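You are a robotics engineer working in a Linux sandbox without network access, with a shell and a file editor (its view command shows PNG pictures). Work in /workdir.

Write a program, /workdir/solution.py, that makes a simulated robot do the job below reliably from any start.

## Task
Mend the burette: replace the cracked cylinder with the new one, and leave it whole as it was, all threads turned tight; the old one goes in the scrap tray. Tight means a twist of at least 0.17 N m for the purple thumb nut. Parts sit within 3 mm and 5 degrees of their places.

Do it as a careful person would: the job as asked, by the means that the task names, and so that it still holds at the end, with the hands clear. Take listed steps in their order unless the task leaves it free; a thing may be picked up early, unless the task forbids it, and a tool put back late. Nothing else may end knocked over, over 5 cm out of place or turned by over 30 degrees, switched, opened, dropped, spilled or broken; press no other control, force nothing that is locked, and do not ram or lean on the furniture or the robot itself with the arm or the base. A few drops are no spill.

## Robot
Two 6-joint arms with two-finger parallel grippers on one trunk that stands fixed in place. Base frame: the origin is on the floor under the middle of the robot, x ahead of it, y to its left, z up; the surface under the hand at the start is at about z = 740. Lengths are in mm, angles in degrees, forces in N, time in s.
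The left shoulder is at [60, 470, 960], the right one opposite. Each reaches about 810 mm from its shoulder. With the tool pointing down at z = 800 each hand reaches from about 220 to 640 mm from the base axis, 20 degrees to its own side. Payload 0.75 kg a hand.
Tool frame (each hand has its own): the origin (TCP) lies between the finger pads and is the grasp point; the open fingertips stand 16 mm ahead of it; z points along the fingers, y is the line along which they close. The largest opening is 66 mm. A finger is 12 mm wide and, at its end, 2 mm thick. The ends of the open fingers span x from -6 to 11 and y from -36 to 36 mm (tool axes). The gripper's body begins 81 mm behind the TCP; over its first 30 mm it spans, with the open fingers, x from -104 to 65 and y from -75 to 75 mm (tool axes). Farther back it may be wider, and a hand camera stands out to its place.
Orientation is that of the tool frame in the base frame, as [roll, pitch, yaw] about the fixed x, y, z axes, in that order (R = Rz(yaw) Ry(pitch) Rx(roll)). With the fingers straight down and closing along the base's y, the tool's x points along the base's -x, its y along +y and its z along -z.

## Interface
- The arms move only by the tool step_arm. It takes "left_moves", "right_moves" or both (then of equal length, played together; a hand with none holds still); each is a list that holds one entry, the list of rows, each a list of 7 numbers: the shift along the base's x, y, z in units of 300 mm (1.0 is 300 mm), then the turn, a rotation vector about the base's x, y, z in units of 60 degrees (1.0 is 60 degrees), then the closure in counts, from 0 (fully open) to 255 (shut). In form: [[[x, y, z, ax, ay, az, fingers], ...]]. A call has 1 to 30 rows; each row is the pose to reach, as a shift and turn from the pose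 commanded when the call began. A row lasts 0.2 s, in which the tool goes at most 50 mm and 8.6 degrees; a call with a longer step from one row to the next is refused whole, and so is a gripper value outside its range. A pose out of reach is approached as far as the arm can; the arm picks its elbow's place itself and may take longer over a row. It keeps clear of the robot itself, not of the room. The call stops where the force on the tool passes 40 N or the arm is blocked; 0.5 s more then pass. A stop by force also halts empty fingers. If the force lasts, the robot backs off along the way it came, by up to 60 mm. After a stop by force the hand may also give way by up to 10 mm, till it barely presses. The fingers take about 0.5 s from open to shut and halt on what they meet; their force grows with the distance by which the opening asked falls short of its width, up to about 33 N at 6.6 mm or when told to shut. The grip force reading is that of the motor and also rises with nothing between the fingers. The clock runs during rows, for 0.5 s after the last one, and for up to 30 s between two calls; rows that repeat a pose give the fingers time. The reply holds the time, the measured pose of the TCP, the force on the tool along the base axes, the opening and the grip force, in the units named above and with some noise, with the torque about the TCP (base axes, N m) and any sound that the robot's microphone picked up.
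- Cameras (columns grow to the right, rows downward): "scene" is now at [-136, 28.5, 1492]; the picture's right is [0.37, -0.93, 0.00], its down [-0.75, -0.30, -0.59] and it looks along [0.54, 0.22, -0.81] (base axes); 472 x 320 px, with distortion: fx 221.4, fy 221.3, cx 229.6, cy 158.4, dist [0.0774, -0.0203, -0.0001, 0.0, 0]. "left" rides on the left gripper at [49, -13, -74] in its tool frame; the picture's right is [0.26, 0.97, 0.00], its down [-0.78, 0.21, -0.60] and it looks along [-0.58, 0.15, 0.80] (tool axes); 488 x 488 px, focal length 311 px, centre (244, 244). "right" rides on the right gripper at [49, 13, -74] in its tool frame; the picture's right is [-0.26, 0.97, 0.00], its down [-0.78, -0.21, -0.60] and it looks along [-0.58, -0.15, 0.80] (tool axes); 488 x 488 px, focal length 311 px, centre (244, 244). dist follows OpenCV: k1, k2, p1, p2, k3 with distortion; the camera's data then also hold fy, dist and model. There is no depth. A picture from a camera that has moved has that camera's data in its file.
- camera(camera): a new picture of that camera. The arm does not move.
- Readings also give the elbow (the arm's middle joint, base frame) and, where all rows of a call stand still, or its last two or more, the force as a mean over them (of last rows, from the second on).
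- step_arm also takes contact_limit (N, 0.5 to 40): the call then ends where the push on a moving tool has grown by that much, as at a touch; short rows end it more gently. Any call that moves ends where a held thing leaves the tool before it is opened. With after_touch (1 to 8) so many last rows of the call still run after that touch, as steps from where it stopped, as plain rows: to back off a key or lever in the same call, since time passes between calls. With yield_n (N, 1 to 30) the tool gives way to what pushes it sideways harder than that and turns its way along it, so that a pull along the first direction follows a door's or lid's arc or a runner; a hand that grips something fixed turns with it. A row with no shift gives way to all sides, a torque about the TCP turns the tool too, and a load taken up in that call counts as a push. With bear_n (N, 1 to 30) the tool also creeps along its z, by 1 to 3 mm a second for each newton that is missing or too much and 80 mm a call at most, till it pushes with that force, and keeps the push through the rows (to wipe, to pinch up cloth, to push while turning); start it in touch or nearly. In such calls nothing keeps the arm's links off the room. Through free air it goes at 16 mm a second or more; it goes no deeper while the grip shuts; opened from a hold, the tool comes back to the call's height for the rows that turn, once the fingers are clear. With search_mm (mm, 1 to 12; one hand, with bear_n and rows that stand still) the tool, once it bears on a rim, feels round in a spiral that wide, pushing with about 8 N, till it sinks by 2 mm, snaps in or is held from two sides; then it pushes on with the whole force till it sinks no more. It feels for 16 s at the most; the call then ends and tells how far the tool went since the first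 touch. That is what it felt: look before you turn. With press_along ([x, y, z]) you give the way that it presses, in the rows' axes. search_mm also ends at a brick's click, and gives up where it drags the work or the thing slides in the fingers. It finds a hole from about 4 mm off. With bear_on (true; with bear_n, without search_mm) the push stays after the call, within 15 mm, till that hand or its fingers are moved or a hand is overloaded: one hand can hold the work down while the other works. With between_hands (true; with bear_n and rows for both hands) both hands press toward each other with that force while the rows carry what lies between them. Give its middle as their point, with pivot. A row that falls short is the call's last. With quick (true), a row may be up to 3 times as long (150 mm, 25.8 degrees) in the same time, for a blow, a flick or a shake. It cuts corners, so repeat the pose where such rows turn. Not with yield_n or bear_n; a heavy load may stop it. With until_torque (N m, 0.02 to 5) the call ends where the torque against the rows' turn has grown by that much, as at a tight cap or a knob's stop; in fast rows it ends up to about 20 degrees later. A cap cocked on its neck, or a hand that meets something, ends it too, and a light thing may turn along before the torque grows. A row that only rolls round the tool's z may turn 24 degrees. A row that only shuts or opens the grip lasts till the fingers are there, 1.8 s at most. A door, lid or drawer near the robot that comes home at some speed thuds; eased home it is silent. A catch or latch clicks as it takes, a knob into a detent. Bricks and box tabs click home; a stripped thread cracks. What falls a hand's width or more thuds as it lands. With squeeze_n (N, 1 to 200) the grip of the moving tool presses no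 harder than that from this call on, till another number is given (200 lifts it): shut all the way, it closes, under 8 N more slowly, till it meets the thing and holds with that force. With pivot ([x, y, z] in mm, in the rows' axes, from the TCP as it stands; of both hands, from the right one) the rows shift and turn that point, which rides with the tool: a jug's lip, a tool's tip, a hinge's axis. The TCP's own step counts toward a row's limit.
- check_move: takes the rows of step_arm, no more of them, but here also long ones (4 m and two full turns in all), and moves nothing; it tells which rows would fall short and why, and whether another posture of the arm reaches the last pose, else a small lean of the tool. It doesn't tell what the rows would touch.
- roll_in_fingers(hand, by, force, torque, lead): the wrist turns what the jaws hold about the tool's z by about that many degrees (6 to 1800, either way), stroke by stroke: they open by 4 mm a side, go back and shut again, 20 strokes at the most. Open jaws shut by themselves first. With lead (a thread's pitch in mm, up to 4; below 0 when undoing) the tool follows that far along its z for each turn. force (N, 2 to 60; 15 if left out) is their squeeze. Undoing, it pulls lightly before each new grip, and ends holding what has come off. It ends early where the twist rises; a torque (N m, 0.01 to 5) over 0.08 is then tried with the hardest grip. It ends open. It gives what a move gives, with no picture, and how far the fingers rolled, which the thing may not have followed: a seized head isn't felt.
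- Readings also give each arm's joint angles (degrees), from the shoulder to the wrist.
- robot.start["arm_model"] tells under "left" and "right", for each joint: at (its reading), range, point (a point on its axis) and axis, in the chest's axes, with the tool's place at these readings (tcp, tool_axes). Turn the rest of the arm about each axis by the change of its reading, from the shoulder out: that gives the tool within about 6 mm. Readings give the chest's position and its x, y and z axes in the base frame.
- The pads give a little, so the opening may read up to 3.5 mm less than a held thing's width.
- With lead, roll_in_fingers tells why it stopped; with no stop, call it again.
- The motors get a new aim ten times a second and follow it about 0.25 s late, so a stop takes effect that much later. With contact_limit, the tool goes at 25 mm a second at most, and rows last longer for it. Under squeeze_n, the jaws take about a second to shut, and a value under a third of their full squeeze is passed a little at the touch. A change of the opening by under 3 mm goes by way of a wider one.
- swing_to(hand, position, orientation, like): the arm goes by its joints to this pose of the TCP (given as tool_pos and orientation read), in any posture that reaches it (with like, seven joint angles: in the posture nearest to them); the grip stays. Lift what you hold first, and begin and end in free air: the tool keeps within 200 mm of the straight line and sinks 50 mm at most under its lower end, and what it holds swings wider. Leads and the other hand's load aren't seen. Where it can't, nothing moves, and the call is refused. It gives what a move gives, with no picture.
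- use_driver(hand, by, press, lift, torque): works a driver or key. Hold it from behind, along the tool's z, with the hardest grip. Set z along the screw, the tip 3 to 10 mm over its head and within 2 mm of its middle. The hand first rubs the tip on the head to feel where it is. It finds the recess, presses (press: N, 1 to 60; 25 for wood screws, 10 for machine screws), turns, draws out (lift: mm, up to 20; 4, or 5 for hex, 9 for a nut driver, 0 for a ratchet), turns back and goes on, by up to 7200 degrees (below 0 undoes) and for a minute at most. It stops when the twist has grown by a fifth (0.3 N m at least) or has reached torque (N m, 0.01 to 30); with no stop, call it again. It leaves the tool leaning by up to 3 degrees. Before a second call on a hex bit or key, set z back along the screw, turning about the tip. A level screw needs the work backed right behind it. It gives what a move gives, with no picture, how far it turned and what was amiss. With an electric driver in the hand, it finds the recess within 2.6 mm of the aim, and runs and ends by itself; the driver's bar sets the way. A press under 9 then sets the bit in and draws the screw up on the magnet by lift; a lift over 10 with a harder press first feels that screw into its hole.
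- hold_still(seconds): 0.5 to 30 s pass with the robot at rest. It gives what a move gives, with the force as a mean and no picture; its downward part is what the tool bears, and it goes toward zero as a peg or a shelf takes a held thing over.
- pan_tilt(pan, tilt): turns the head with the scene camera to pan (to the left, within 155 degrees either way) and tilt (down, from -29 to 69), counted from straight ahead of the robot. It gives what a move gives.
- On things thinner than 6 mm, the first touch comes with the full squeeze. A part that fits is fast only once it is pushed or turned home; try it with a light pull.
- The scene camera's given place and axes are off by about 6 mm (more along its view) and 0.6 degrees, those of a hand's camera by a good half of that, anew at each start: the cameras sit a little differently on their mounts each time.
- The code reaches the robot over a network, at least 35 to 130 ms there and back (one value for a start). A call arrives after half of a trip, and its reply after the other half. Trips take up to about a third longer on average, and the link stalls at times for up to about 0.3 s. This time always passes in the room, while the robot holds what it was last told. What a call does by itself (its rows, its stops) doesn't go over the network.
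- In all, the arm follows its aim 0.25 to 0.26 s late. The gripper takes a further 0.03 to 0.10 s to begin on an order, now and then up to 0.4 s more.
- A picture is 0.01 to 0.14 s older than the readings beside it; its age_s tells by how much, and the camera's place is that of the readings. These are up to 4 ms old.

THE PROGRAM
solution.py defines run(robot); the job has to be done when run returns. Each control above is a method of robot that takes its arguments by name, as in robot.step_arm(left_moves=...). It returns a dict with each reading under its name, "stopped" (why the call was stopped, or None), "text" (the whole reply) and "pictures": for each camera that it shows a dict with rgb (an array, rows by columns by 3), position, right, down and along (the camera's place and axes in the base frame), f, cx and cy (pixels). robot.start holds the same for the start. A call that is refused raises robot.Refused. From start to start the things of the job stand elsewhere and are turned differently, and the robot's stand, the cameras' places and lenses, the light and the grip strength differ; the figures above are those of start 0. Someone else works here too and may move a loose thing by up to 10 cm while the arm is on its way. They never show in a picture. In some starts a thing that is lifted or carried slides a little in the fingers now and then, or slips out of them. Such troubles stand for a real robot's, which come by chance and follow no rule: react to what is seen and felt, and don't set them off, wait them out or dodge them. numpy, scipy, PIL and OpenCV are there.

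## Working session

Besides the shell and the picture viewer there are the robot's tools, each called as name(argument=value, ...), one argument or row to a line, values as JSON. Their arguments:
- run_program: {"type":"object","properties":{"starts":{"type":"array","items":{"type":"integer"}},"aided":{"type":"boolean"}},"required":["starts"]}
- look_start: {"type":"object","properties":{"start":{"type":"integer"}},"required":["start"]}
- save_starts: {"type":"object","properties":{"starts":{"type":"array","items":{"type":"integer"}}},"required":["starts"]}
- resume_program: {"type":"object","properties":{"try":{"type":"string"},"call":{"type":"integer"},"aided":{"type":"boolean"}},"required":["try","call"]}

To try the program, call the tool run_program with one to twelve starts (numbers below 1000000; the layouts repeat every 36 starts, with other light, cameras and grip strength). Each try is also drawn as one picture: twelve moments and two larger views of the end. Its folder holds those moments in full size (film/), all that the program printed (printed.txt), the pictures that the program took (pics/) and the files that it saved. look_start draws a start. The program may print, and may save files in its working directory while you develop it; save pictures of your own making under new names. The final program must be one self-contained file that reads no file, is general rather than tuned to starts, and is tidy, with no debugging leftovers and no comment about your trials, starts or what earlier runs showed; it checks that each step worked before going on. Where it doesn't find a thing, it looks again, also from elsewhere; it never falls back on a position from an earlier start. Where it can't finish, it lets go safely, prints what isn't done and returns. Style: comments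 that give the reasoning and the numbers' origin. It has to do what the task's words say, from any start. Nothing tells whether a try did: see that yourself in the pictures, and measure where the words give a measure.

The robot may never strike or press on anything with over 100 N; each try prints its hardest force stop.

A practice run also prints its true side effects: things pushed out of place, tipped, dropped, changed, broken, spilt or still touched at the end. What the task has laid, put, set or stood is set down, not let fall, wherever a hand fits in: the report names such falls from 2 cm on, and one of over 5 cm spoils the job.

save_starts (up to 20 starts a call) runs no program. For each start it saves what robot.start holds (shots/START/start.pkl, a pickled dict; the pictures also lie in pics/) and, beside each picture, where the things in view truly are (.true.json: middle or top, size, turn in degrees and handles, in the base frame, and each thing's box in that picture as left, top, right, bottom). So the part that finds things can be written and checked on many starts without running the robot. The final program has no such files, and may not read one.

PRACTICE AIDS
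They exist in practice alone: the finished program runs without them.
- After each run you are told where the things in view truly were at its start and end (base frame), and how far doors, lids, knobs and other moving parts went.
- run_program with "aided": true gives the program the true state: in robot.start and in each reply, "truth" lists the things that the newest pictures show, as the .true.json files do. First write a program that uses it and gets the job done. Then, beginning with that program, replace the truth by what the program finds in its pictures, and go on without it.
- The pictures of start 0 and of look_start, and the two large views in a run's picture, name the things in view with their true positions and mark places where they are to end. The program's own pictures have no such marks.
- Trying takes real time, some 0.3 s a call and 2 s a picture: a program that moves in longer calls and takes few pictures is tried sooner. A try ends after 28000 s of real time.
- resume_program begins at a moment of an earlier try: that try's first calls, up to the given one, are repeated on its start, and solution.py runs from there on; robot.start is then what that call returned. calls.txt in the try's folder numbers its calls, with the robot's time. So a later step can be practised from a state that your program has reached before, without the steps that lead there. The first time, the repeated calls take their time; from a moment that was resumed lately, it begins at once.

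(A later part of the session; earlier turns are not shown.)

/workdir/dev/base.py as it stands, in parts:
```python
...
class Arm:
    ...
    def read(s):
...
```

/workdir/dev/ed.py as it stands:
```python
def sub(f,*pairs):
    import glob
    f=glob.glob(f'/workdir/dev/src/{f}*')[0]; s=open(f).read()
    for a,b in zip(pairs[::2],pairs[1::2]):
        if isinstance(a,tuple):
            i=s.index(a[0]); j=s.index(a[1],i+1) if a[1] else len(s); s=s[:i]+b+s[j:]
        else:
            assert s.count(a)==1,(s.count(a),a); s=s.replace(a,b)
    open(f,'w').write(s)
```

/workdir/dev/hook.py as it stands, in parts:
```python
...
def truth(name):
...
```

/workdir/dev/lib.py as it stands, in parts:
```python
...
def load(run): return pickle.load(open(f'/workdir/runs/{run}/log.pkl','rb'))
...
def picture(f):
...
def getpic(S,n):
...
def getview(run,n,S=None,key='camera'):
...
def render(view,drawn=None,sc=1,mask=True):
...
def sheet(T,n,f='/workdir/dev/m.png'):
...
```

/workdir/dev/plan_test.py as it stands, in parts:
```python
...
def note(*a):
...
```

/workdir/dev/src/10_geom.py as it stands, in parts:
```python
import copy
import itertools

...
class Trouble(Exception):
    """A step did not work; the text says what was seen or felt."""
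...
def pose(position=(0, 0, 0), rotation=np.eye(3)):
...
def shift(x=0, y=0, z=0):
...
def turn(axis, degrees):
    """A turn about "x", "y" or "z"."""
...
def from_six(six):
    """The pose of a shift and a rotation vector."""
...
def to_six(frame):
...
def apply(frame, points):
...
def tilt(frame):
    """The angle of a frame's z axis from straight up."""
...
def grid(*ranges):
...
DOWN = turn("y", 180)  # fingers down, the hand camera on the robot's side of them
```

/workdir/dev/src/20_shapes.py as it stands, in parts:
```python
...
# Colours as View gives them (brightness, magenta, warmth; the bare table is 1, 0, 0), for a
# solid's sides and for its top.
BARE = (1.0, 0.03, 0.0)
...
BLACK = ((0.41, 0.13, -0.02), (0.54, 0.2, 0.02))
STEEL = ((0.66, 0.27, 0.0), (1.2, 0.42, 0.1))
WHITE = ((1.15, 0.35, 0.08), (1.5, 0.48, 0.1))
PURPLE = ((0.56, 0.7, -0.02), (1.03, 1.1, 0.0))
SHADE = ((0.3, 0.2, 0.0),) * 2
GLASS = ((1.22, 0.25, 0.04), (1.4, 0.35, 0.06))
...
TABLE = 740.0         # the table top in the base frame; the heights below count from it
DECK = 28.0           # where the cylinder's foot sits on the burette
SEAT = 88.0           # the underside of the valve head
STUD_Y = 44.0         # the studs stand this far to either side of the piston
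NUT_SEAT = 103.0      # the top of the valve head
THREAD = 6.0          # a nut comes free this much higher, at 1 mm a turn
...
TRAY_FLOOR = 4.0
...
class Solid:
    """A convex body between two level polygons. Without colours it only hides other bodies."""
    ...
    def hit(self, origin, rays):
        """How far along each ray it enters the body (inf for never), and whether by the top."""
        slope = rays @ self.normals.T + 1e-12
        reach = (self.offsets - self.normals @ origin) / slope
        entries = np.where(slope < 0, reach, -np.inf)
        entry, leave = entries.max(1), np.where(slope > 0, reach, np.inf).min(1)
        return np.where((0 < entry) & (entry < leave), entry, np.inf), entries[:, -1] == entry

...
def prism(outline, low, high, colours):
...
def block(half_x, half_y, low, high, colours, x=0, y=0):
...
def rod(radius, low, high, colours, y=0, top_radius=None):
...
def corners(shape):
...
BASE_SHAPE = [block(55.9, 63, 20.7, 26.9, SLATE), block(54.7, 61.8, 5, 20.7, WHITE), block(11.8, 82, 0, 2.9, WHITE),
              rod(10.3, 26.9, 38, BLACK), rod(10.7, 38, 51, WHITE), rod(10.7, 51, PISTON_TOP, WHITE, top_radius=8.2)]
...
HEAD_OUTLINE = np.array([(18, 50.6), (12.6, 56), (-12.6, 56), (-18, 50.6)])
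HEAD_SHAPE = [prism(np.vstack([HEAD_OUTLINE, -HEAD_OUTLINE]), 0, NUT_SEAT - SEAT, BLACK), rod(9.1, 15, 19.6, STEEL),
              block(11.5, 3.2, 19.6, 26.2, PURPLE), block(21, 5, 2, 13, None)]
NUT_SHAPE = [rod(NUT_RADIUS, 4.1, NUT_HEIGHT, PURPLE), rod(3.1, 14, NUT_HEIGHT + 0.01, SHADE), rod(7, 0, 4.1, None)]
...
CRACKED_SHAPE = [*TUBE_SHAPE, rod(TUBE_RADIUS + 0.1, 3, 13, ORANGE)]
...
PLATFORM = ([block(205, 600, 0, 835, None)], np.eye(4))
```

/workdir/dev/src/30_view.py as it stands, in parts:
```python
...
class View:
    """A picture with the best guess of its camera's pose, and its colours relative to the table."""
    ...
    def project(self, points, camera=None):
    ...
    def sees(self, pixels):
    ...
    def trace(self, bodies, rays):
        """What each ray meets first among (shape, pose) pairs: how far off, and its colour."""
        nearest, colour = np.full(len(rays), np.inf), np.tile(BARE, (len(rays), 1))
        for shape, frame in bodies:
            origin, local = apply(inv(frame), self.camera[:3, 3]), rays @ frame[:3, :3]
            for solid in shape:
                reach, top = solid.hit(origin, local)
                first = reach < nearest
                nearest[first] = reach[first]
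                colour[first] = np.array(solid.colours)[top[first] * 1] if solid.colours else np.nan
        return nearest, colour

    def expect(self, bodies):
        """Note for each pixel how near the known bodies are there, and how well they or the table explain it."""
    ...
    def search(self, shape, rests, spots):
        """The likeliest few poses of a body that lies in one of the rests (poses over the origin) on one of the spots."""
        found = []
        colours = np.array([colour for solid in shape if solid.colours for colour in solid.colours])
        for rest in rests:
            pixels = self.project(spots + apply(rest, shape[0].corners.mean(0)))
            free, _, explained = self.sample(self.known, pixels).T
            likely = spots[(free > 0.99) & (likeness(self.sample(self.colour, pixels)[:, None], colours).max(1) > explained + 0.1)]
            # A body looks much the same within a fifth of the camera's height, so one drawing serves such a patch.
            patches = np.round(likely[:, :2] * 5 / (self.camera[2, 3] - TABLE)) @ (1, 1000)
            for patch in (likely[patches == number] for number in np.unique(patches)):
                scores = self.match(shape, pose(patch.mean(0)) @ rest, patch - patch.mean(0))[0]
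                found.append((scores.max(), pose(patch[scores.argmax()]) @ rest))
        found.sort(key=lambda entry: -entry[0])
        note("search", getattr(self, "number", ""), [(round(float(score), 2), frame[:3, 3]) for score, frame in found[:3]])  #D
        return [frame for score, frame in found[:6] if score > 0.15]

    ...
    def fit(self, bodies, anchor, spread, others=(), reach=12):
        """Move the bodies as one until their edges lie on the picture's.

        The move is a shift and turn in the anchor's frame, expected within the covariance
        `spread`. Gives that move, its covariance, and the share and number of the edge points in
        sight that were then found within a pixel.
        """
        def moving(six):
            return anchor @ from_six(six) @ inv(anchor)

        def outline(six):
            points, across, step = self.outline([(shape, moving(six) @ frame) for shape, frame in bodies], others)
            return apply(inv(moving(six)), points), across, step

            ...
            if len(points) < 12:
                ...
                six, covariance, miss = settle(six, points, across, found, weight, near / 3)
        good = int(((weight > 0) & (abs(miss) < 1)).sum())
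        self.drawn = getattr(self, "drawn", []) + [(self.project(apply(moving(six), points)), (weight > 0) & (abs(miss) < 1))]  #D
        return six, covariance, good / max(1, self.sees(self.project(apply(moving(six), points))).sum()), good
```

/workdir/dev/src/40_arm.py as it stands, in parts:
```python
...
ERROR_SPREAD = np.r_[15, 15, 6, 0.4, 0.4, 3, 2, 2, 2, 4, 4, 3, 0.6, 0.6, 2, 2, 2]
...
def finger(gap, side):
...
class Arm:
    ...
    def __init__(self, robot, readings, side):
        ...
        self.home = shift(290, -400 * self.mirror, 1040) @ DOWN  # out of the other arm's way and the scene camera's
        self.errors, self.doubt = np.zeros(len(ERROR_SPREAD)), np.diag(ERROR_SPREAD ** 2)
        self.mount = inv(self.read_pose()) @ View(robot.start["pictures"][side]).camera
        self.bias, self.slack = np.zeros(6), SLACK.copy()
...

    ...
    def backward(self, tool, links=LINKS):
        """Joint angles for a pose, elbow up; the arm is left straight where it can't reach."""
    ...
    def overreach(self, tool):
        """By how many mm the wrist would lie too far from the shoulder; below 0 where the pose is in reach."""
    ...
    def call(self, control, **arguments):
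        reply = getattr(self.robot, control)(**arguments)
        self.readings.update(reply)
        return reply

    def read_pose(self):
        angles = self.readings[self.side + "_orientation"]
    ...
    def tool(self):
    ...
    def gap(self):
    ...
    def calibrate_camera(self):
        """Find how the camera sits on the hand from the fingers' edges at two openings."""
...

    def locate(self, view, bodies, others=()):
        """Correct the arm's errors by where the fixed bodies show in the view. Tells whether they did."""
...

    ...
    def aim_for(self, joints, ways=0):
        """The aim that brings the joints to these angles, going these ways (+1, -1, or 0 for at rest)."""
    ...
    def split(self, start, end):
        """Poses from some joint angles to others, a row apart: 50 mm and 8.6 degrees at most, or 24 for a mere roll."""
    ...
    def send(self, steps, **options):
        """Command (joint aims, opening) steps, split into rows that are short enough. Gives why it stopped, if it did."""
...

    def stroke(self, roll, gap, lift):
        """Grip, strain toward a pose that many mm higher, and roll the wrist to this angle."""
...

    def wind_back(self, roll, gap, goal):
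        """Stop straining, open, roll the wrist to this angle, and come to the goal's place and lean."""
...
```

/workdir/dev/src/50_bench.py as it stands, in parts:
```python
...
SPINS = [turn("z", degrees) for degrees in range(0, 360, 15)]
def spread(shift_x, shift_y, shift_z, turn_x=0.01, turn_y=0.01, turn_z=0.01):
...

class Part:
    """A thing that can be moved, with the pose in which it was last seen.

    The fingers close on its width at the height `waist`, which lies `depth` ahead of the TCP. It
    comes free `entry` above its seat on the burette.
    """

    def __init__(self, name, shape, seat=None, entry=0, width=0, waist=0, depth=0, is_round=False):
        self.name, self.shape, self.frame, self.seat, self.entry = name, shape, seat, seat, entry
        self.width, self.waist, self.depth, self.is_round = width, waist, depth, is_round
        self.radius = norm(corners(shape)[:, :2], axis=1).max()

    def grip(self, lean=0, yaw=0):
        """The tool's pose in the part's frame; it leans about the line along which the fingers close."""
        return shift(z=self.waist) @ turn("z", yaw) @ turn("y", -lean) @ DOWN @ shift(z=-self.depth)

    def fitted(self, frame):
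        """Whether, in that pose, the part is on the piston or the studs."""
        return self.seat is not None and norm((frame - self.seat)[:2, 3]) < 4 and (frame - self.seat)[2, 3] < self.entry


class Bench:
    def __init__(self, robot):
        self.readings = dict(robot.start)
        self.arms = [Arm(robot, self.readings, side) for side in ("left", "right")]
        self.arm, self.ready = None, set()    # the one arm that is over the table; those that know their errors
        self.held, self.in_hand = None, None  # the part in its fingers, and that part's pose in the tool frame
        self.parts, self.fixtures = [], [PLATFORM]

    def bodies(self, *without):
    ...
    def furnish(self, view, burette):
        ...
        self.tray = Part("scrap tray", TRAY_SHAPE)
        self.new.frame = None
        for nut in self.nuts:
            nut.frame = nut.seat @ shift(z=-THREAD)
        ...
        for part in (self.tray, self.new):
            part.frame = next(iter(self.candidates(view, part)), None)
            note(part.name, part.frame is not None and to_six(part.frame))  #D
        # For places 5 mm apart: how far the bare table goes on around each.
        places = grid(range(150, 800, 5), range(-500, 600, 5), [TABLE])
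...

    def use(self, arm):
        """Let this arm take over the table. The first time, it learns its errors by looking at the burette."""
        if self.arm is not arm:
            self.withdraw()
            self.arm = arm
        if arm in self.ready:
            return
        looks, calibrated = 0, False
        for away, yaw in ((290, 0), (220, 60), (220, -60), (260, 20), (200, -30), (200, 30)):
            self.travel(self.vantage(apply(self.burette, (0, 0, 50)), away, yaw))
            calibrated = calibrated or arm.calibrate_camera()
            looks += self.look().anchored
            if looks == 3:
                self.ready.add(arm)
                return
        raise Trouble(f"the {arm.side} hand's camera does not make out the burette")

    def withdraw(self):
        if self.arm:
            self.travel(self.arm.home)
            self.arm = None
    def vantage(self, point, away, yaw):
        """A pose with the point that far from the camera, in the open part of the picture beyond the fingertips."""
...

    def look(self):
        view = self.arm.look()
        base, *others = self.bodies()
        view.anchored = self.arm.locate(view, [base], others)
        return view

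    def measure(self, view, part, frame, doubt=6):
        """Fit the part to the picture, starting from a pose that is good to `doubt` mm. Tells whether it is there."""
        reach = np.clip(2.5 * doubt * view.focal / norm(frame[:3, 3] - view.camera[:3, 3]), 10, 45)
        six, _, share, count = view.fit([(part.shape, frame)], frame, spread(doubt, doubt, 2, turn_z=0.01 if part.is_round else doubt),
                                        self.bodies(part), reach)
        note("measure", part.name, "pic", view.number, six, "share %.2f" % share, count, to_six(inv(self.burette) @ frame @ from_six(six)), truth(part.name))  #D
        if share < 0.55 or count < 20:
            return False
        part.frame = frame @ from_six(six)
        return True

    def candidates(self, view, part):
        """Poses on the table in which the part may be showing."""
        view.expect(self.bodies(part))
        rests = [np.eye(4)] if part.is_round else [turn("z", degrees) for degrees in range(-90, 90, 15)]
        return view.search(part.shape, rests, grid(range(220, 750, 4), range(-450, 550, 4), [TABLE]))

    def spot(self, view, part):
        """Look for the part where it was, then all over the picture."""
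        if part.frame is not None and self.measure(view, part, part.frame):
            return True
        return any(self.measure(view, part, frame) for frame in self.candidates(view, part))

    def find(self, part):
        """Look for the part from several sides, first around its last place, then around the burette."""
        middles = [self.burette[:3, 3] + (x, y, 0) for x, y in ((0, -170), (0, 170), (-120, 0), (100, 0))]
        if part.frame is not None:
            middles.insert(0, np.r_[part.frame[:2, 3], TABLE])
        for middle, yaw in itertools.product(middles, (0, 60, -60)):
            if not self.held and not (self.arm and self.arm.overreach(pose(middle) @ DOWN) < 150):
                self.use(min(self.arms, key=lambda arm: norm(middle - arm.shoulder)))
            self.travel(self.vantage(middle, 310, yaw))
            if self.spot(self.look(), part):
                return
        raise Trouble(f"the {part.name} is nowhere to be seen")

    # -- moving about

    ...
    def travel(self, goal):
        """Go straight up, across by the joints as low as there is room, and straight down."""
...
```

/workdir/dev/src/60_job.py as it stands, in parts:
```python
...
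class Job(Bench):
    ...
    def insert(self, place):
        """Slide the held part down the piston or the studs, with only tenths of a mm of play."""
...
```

View /workdir/dev/m.png

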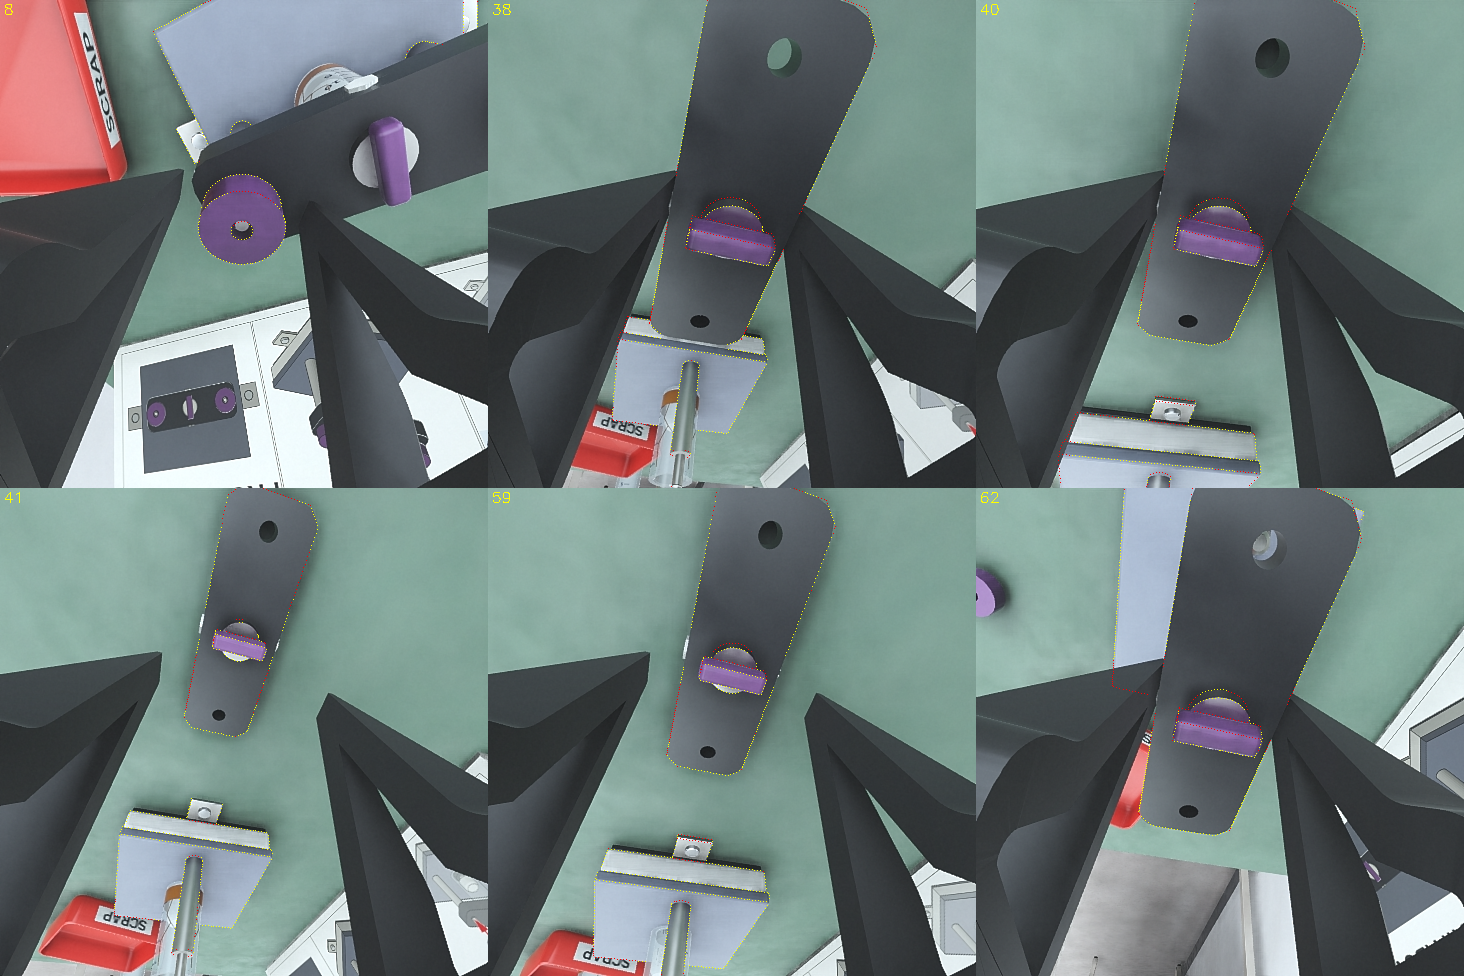

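```bash
cd /workdir && cat > dev/an22.py <<'E'
import sys; exec(open('/workdir/dev/lib.py').read())
if not _os.path.exists('dev/head.pkl'):
    D=[]
    for r in sorted(glob.glob('runs/021*')):
        S=load(r[5:]); txt=open(r+'/dbg.txt').read(); B=from_six(np.array(re.search(r'burette \[(.*?)\]',txt)[1].split(),float))
        items=[(int(m[2]),m[1],B@from_six(np.array(m[3].split(),float))) for m in re.finditer(r'(inhand|measure) valve head pic (\d+) \[.*?\] share 0\.[4-9]\d \d+ (?:at )?\[(.*?)\]',txt)][::4]
        items+=[(v['n'],'seat',B@shift(z=88)) for v in S['views'][1:18:3] if v['located']]
        for n,k,F in items:
            view,v=getview('',n,S); D.append((r[9:],n,k,B,F,getpic(S,n),{a:v[a] for a in('gap','mount','camera')}))
    pickle.dump(D,open('dev/head.pkl','wb'))
D=pickle.load(open('dev/head.pkl','rb')); note=lambda *a:None
def mk(p,v):
    view=View(p,v['camera'])
    for side in(-1,1):
        o=view.project(finger(v['gap'],side),v['mount']).astype(np.int32); cv2.fillPoly(view.open,[o],0); cv2.polylines(view.open,[o],True,0,11)
    return view
D=[(r,n,k,B,F,mk(p,v)) for r,n,k,B,F,p,v in D if r!='start3'][::2]; print(len(D))
BL=((0.48,0.17,0.0),)*2
def shape(p):
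    w,l,c,e,dr,dh,lx,ly,lh,hr,hz=p
    def O(i): o=np.array([(w-i,l-c-i*.4),(w-c-i*.4,l-i),(c-w+i*.4,l-i),(i-w,l-c-i*.4)]); return np.vstack([o,-o])
    return [prism(O(0),e,hz-e,BL),Solid(O(0),O(e),hz-e,hz,BL),Solid(O(e),O(0),0,e,BL),rod(dr,15,dh-.1,None),rod(dr,dh-.1,dh,(STEEL[1],)*2),block(lx,ly,dh,lh,((.7,.85,0),)*2),block(21,5,2,13,None),*[rod(hr,14,hz+.01,((.2,.07,0),)*2,y) for y in(44,-44)]]
def shape2(p):
    s=shape(p); s[3:5]=[rod(p[4],15,p[5],(BL[0],STEEL[1]))]; return s
def score(sh,full=False):
    out=[]
    for r,n,k,B,F,view in D:
        oth=[(BASE_SHAPE,B),(CRACKED_SHAPE,B@shift(z=28))]+([(NUT_SHAPE,B@shift(0,y,z)) for y in(44,-44) for z in(103,109)] if k=='seat' else [])
        view.drawn=[]; six,_,s,c=view.fit([(sh,F)],F,spread(1,1,1,.6,.6,.6),oth,10); out.append((k,s,c,six))
    if full:
        for kk in('seat','inhand','measure'):
            a=np.array([(s,c,*six) for k,s,c,six in out if k==kk]); print(kk,len(a),a.mean(0),'min',a[:,0].min().round(2),'sd',a[:,2:].std(0))
    return np.mean([o[1] for o in out])
if __name__=='__main__':
    print(score(HEAD_SHAPE,True))
    p=np.array([18,56,5.4,.9,9.1,19.6,11.5,3.2,26.2,3.5,15]); best=score(shape2(p),True); print(best)
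    for st in(.4,.2):
        for i in range(len(p)):
            for sg in(1,-1):
                ok=False
                while True:
                    q=p.copy(); q[i]+=sg*st
                    if q[3]<.05: break
                    s=score(shape2(q))
                    if s<=best+5e-4: break
                    p,best,ok=q,s,True
                if ok: break
        print(p,best,flush=True)
    score(shape2(p),True)
E
timeout 570 python3 dev/an22.py
```

```text
55
seat 32 [  0.53 115.47  -0.11   0.07   0.08  -0.06  -0.1    0.04] min 0.0 sd [0.4  0.34 0.28 0.14 0.27 0.15]
inhand 11 [  0.67 227.64   0.    -0.05  -0.    -0.     0.01  -0.  ] min 0.46 sd [0.03 0.17 0.05 0.04 0.1  0.01]
measure 12 [  0.7  200.5    0.05  -0.01  -0.    -0.04  -0.24   0.01] min 0.49 sd [0.02 0.06 0.06 0.15 0.09 0.04]
0.5943682584760444
seat 32 [  0.63 149.84  -0.32  -0.17   1.     0.23  -0.18   0.1 ] min 0.0 sd [0.62 0.36 0.73 0.46 0.4  0.25]
inhand 11 [  0.75 383.45   0.18   0.12   0.59   0.07  -0.77   0.01] min 0.6 sd [0.07 0.06 0.12 0.1  0.3  0.01]
measure 12 [  0.73 352.67   0.12  -0.02   0.64  -0.2   -0.55   0.01] min 0.54 sd [0.03 0.11 0.16 0.27 0.24 0.06]
0.6767164574087687
[18.  56.   5.4  0.1  9.1 19.2 11.5  3.2 26.2  3.5 15. ] 0.7037569563335039
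[18.  56.   5.4  0.1  9.1 19.4 11.5  3.2 26.2  3.5 15. ] 0.7052234463857393
seat 32 [  0.67 177.81  -0.18   0.03   0.21  -0.    -0.12   0.07] min 0.0 sd [0.39 0.33 0.27 0.14 0.22 0.15]
inhand 11 [  0.8  554.55  -0.02  -0.01   0.18   0.11   0.04   0.01] min 0.64 sd [0.04 0.04 0.05 0.07 0.16 0.01]
measure 12 [  0.73 474.     0.02  -0.02   0.22   0.15  -0.2    0.03] min 0.49 sd [0.07 0.07 0.13 0.16 0.15 0.06]
```

```bash
cd /workdir && cat > dev/an23.py <<'E'
__name__='x'; exec(open('/workdir/dev/an22.py').read())
sh=[prism(np.vstack([HEAD_OUTLINE, -HEAD_OUTLINE]), 0, 15, BL),rod(9.1,15,19.4,(BL[0],STEEL[1])),block(11.5,3.2,19.4,26.2,((.7,.85,0),)*2),block(21,5,2,13,None),*[rod(3.5,14,15.01,((.2,.07,0),)*2,y) for y in(44,-44)]]
print(score(sh,True))
S=[(np.mean(v.drawn[0][1][v.sees(v.drawn[0][0])]) if v.drawn else 0,i) for i,(r,n,k,B,F,v) in enumerate(D)]; S.sort(); print([(round(float(s),2),D[i][2]) for s,i in S[:14]])
T=[]
for s,i in S[1:13:2]:
    v=D[i][5]; u=v.drawn[0][0]; u=u[v.sees(u)]; c=(u.min(0)+u.max(0))/2; sc=min(3,470/np.ptp(u,axis=0).max()); T.append(cv2.getRectSubPix(render(v,sc=sc),(490,490),tuple(np.round(c*sc)+.5)))
sheet(T,3)
E
python3 dev/an23.py
```

```text
55
seat 32 [ 0.64 93.88 -0.15  0.1   0.04  0.01 -0.1   0.06] min 0.0 sd [0.38 0.35 0.24 0.1  0.2  0.14]
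inhand 11 [  0.72 248.82   0.02  -0.26  -0.04   0.1   -0.05   0.01] min 0.56 sd [0.08 0.21 0.16 0.06 0.27 0.01]
measure 12 [  0.74 216.5    0.02  -0.09   0.01   0.12  -0.15   0.03] min 0.59 sd [0.07 0.08 0.19 0.16 0.17 0.06]
0.6803981042253092
[(0.56, 'inhand'), (0.59, 'measure'), (0.64, 'inhand'), (0.65, 'measure'), (0.66, 'measure'), (0.68, 'inhand'), (0.69, 'inhand'), (0.69, 'measure'), (0.72, 'measure'), (0.72, 'seat'), (0.72, 'inhand'), (0.72, 'inhand'), (0.73, 'measure'), (0.73, 'seat')]
numpy/_core/fromnumeric.py:3860: RuntimeWarning: Mean of empty slice.
  return _methods._mean(a, axis=axis, dtype=dtype,
numpy/_core/_methods.py:144: RuntimeWarning: invalid value encountered in scalar divide
  ret = ret.dtype.type(ret / rcount)
```

View /workdir/dev/m.png

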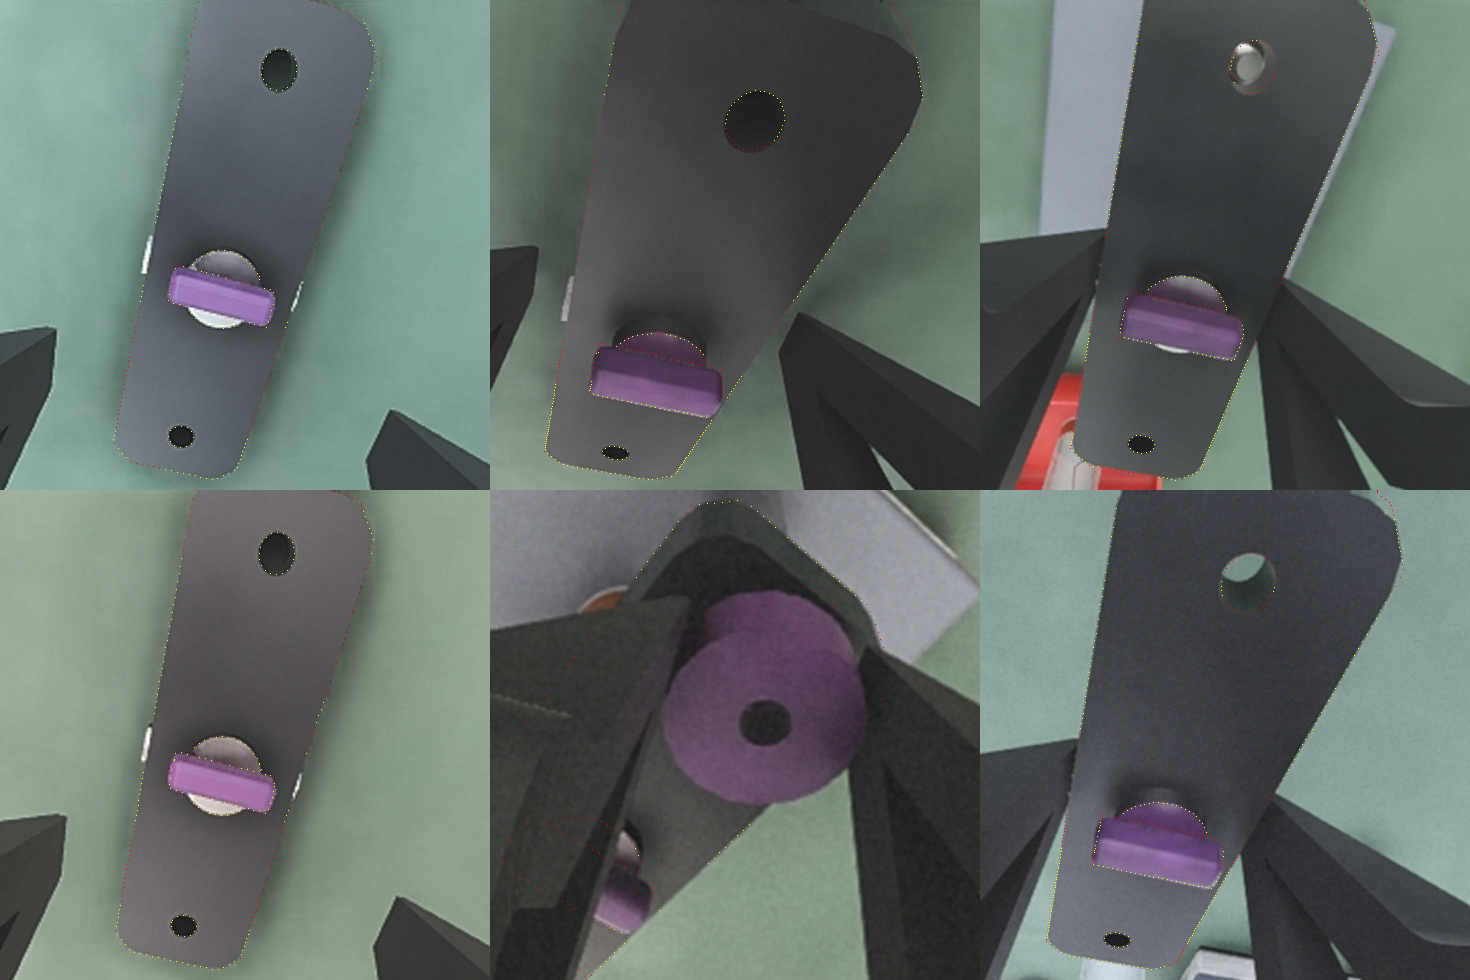

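```bash
cd /workdir && python3 - <<'E'
exec(open('dev/ed.py').read())
sub('30',"""        good = int(((weight > 0) & (abs(miss) < 1)).sum())
        self.drawn = getattr(self, "drawn", []) + [(self.project(apply(moving(six), points)), (weight > 0) & (abs(miss) < 1))]  #D
        return six, covariance, good / max(1, self.sees(self.project(apply(moving(six), points))).sum()), good
""","""        points = apply(moving(six), points)
        good = (weight > 0) & (abs(miss) < np.maximum(1, 0.5 * self.focal / norm(points - self.camera[:3, 3], axis=1)))
        self.drawn = getattr(self, "drawn", []) + [(self.project(points), good)]  #D
        return six, covariance, good.sum() / max(1, self.sees(self.project(points)).sum()), good.sum()
""","sight that were then found within a pixel.","sight that were then found within a pixel or half a millimetre.")
E
cat > dev/an23.py <<'E'
__name__='x'; exec(open('/workdir/dev/an22.py').read())
for b in((.48,.17,0),(.55,.21,0),(.62,.24,0)):
  BL=(b,b)
  sh=[prism(np.vstack([HEAD_OUTLINE, -HEAD_OUTLINE]), 0, 15, BL),rod(9.1,15,19.4,(BL[0],STEEL[1])),block(11.5,3.2,19.4,26.2,((.7,.85,0),)*2),block(21,5,2,13,None),*[rod(3.5,14,15.01,SHADE,y) for y in(44,-44)]]
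  print(b,score(sh,True))
E
python3 dev/an23.py
```

```text
55
seat 32 [ 0.66 95.88 -0.15  0.1   0.04  0.01 -0.1   0.06] min 0.0 sd [0.38 0.35 0.24 0.1  0.2  0.14]
inhand 11 [  0.77 265.36   0.02  -0.26  -0.04   0.1   -0.05   0.01] min 0.64 sd [0.07 0.21 0.16 0.06 0.27 0.01]
measure 12 [  0.77 224.92   0.02  -0.09   0.01   0.12  -0.15   0.03] min 0.59 sd [0.07 0.08 0.19 0.16 0.16 0.06]
(0.48, 0.17, 0) 0.7040950937392109
seat 32 [ 0.66 96.22 -0.15  0.1   0.03  0.01 -0.1   0.06] min 0.0 sd [0.38 0.35 0.24 0.11 0.2  0.14]
inhand 11 [  0.78 266.64   0.03  -0.27  -0.05   0.09  -0.09   0.01] min 0.64 sd [0.07 0.21 0.16 0.06 0.25 0.01]
measure 12 [  0.81 235.33   0.03  -0.09   0.02   0.13  -0.17   0.03] min 0.7 sd [0.08 0.08 0.18 0.16 0.18 0.06]
(0.55, 0.21, 0) 0.7172629539503628
seat 32 [ 0.66 90.38 -0.14  0.1   0.02  0.   -0.1   0.06] min 0.0 sd [0.38 0.35 0.25 0.11 0.2  0.14]
inhand 11 [  0.78 263.91   0.04  -0.28  -0.07   0.09  -0.15   0.  ] min 0.62 sd [0.07 0.21 0.16 0.06 0.23 0.01]
measure 12 [  0.84 242.58   0.03  -0.08   0.03   0.14  -0.17   0.03] min 0.76 sd [0.08 0.07 0.16 0.16 0.17 0.06]
(0.62, 0.24, 0) 0.7220050994097409
```

```bash
cd /workdir && cat > dev/an24.py <<'E'
import re,glob,numpy as np,sys
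np.set_printoptions(precision=2,suppress=True,linewidth=200)
D={}
for f in sorted(sum((glob.glob(f'/workdir/runs/{r}*/dbg.txt') for r in sys.argv[1:]),[])):
    for m in re.finditer(r'measure (?:left |right )?(.*?) pic (\d+) \[.*?\] share (\S+) (\d+) \[(.*?)\]',open(f).read()):
        s=np.array(m[5].split(),float); 
        if float(m[3])<.3: continue
        seat=abs(s[0])<5 and abs(s[1])<50
        D.setdefault((m[1],'seat' if seat else 'table'),[]).append((s[2],float(m[3]),int(m[4]),s[0],abs(s[1])))
for k,v in sorted(D.items()):
    v=np.array(v); print(k,len(v),'z',np.percentile(v[:,0],[0,10,50,90,100]),'share',np.percentile(v[:,1],[0,10,50]),'n',v[:,2].min(),*(('xy',v[:,3:].min(0),v[:,3:].max(0)) if k[1]=='seat' else()))
E
python3 dev/an24.py 021 020 018
```

```text
('cracked cylinder', 'seat') 4 z [59.62 59.81 60.5  61.19 61.39] share [0.3  0.3  0.32] n 14.0 xy [-2.48  0.22] [1.19 4.18]
('cracked cylinder', 'table') 23 z [-0.53 -0.43  3.75  5.32 60.06] share [0.43 0.61 0.71] n 14.0
('new cylinder', 'seat') 13 z [27.77 27.98 28.4  28.6  28.74] share [0.66 0.67 0.72] n 106.0 xy [-0.62  0.12] [0.35 0.73]
('new cylinder', 'table') 47 z [-1.87 -0.69  0.42  1.26  3.  ] share [0.58 0.65 0.73] n 53.0
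('scrap tray', 'table') 14 z [-14.11  -4.17  -0.77  -0.04   0.22] share [0.46 0.8  0.82] n 77.0
('thumb nut', 'seat') 26 z [108.4  108.81 109.41 109.78 109.92] share [0.9  0.91 0.96] n 83.0 xy [-0.19 43.49] [ 0.9  44.55]
('thumb nut', 'table') 110 z [-1.33  0.37  1.    1.51  2.01] share [0.9  0.95 0.98] n 30.0
('valve head', 'seat') 13 z [87.92 88.04 88.29 88.53 88.56] share [0.71 0.77 0.82] n 204.0 xy [-0.61  0.07] [0.77 0.6 ]
('valve head', 'table') 68 z [-0.41  0.44  0.89  1.62  2.11] share [0.48 0.5  0.69] n 137.0
```

```bash
cd /workdir && cp -r dev/src dev/src_021 && python3 - <<'E'
exec(open('dev/ed.py').read())
sub('10',"import copy\n","import contextlib\nimport copy\n")
sub('20',
"# solid's sides and for its top.","# solid's sides and for what faces up.",
"STEEL = (","GRAPHITE = ((0.52, 0.2, 0.0), (0.6, 0.23, 0.0))\nSTEEL = (",
"SHADE = (","LEVER = ((0.7, 0.85, 0.0),) * 2\nSHADE = (",
'(inf for never), and whether by the top."""','(inf for never), and that face\'s normal."""',
"entries[:, -1] == entry","self.normals[entries.argmax(1)]",
("HEAD_SHAPE = ","NUT_SHAPE"),"""HEAD_SHAPE = [prism(np.vstack([HEAD_OUTLINE, -HEAD_OUTLINE]), 0, NUT_SEAT - SEAT, GRAPHITE), rod(9.1, 15, 19.4, (GRAPHITE[1], STEEL[1])),
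              block(11.5, 3.2, 19.4, 26.2, LEVER), block(21, 5, 2, 13, None), *(rod(3.5, 14, 15.01, SHADE, y) for y in (-STUD_Y, STUD_Y))]
""")
sub('30',"reach, top = solid.hit(origin, local)","reach, normals = solid.hit(origin, local)",
"np.array(solid.colours)[top[first] * 1] if","np.array(solid.colours)[(normals[first] @ frame[2, :3] > 0.75) * 1] if",
"np.round(likely[:, :2] * 5 / (self.camera[2, 3] - TABLE)) @ (1, 1000)","np.round(likely * 5 / (self.camera[2, 3] - TABLE)) @ (1, 1e3, 1e6)")
sub('40',
"""        self.errors, self.doubt = np.zeros(len(ERROR_SPREAD)), np.diag(ERROR_SPREAD ** 2)
""","""        self.forget_errors()
""",
"""        reply = getattr(self.robot, control)(**arguments)
""","""        try:
            reply = getattr(self.robot, control)(**arguments)
        except self.robot.Refused as refusal:
            raise Trouble(f"{control} was refused: {refusal}") from refusal
""",
"""    def locate(self, view""","""    def forget_errors(self):
        self.errors, self.doubt = np.zeros(len(ERROR_SPREAD)), np.diag(ERROR_SPREAD ** 2)

    def locate(self, view""",
("    def stroke(self","    def wind_back"),'''    def straining(self, lift):
        """The aim at which the tool strains upward by that many mm, or downward.

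        The shoulder does it alone: the friction of a nearly straight elbow would read as a large force.
        """
        aim = self.aim_for(self.joints)
        aim[1] -= np.degrees(lift / norm((self.tool[:3, 3] - self.shoulder)[:2])) + np.sign(lift) * self.slack[1]
        return aim

    def stroke(self, roll, gap, lift):
        """Grip, strain up or down, and roll the wrist to this angle."""
        strained = self.straining(lift)
        self.send([(self.backward(self.aim), gap), (strained, gap), (np.r_[strained[:5], roll], gap)])

    def release(self, gap):
        """Stop straining, or the hand would jump, and open to this gap."""
        rest = self.aim_for(self.joints)
        self.send([(rest, self.asked_gap), *[(rest, gap)] * 3])

''')
sub('50',
("class Part:","    def grip("),'''class Part:
    """A thing that can be moved, with the pose in which it was last seen.

    The fingers close on its width at the height `waist`, which lies `depth` ahead of the TCP. It
    comes free `entry` above its seat on the burette.
    """

    def __init__(self, name, shape, seat=None, entry=0, width=0, waist=0, depth=0, is_round=False):
        self.name, self.shape, self.frame, self.seat, self.entry = name, shape, seat, seat, entry
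        self.width, self.waist, self.depth, self.is_round = width, waist, depth, is_round
        self.radius, self.middle = norm(corners(shape)[:, :2], axis=1).max(), shape[0].corners.mean(0)
        self.lost, self.fell = False, False  # it is no longer where it was seen; it has slipped from the fingers

    def resting(self, rotation):
        """The pose in which the part, turned like that, rests on the origin with its middle over it."""
        x, y, _ = apply(rotation, self.middle)
        return shift(-x, -y, -apply(rotation, corners(self.shape))[:, 2].min()) @ rotation

    def rests(self):
        """The ways in which it can stand or lie, about 15 degrees apart."""
        if not self.is_round:
            return [turn("z", degrees) for degrees in range(-90, 90, 15)]
        toppled = [DOWN, *(spin @ turn("y", 90) for spin in SPINS)] if self.fell else []
        return [self.resting(rotation) for rotation in (np.eye(4), *toppled)]

''',
"""        self.new.frame = None
""","""        self.new.frame = None
""",
"""            part.frame = next(iter(self.candidates(view, part)), None)
""","""            part.frame = next(iter(self.candidates(view, part)), None)
            part.lost = part.frame is None
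""",
"""        self.parts, self.fixtures = [], [PLATFORM]
""","""        self.misses = 0                       # looks in a row that did not make out the burette
        self.parts, self.fixtures = [], [PLATFORM]
""",
("    def use(self","    def withdraw"),'''    def use(self, arm):
        """Let this arm take over the table. The first time, it learns its errors by looking at the burette."""
        if self.arm is not arm:
            self.withdraw()
            self.arm = arm
        if arm in self.ready:
            return
        looks, calibrated = 0, False
        for away, yaw in ((290, 0), (220, 60), (220, -60), (260, 20), (240, -40), (240, 45), (300, -15), (200, 30), (200, -30)):
            self.travel(self.vantage(apply(self.burette, (0, 0, 50)), away, yaw))
            calibrated = calibrated or arm.calibrate_camera()
            looks = looks + 1 if self.look().anchored else 0
            if looks == 3:
                self.ready.add(arm)
                return
            if not looks:  # the looks disagree, and the first may be the wrong one
                arm.forget_errors()
        raise Trouble(f"the {arm.side} hand's camera does not make out the burette")

''',
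("    def look(self","    # -- moving about"),'''    def look(self):
        """A picture from the working hand, whose place is then corrected by the burette's base and a seated head."""
        view = self.arm.look()
        seated = self.head is not self.held and not self.head.lost and self.head.is_seated()
        base, *others = self.bodies(self.head) if seated else self.bodies()
        view.anchored = self.arm.locate(view, [base, (HEAD_SHAPE, self.head.seat)] if seated else [base], others)
        self.misses = 0 if view.anchored else self.misses + 1
        return view

    def measure(self, view, part, guesses, doubt=6):
        """Fit the part to the picture from poses of which one may be good to `doubt` mm. Tells whether it is there."""
        best_share, best = 0.55, None
        for frame in guesses:
            middle = pose(apply(frame, part.middle))
            reach = np.clip(2.5 * doubt * view.focal / norm((middle - view.camera)[:3, 3]), 10, 45)
            turning = 0.01 if part.is_round and abs(frame[2, 2]) > 0.7 else doubt
            six, _, share, count = view.fit([(part.shape, frame)], middle, spread(doubt, doubt, 2, turn_z=turning), self.bodies(part), reach)
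            note("measure", part.name, "pic", view.number, six, "share %.2f" % share, count, to_six(inv(self.burette) @ middle @ from_six(six) @ inv(middle) @ frame), truth(part.name))  #D
            if share > best_share and count >= 20 and abs(six[2]) < 6:
                best_share, best = share, middle @ from_six(six) @ inv(middle) @ frame
        if best is not None:
            part.frame, part.lost = best, False
        return best is not None

    def candidates(self, view, part):
        """Poses in which the part may be showing: on the table, and after a fall also in the tray or on the burette."""
        spots = grid(range(220, 750, 4), range(-450, 550, 4), [TABLE])
        if part.fell:
            spots[self.in_tray(spots), 2] += TRAY_FLOOR
            spots = np.vstack([spots, apply(self.burette, grid(range(-54, 55, 4), range(-62, 63, 4), [DECK - 1])),
                               apply(self.head.frame, grid(range(-16, 17, 4), range(-56, 57, 4), [NUT_SEAT - SEAT]))])
        view.expect(self.bodies(part))
        return view.search(part.shape, part.rests(), spots)

    def in_tray(self, points):
        return (abs(apply(inv(self.tray.frame), points)) < (52, 47, 35)).all(-1)

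    def spot(self, view, part):
        """Look for the part where it was, or on its seat if it fell near that, then all over the picture."""
        if part.frame is None:
            guesses = []
        elif not (part.lost and part.fell):
            guesses = [part.frame]
        else:
            guesses = [shift(z=z) @ part.seat for z in (0, part.entry) if norm((part.frame - part.seat)[:2, 3]) < 30]
        return self.measure(view, part, guesses) or self.measure(view, part, self.candidates(view, part))

    def find(self, part):
        """Look for the part from several sides, first around its last place, then around the burette."""
        middles = [self.burette[:3, 3] + (x, y, 0) for x, y in ((0, -170), (0, 170), (-120, 0), (100, 0))]
        if part.frame is not None:
            middles.insert(0, np.r_[part.frame[:2, 3], TABLE])
        for middle, yaw in itertools.product(middles, (0, 60, -60)):
            if not self.held:
                nearest = min(self.arms, key=lambda arm: norm(middle - arm.shoulder))
                self.use(self.arm if self.arm and self.arm.overreach(pose(middle) @ DOWN) < 150 else nearest)
            self.travel(self.vantage(middle, 310, yaw))
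            if self.spot(self.look(), part):
                return
        raise Trouble(f"the {part.name} is nowhere to be seen")

''',
"""    def fitted(self, frame):""","""    def is_seated(self):
        return self.fitted(self.frame) and (self.frame - self.seat)[2, 3] < 2

    def fitted(self, frame):""",
"""        return self.seat is not None and norm((frame - self.seat)[:2, 3]) < 4 and (frame - self.seat)[2, 3] < self.entry
""","""        if self.seat is None or tilt(frame) > 20:
            return False
        return norm((frame - self.seat)[:2, 3]) < 4 and -THREAD - 3 < (frame - self.seat)[2, 3] < self.entry
""")
E
grep -n "def bodies" -A5 dev/src/50_bench.py
```

```text
63:    def bodies(self, *without):
64-        if self.held:
65-            self.held.frame = self.arm.tool @ self.in_hand
66-        return [*self.fixtures, *((part.shape, part.frame) for part in self.parts if part.frame is not None and part not in without)]
67-
68-    # -- the scene camera
```

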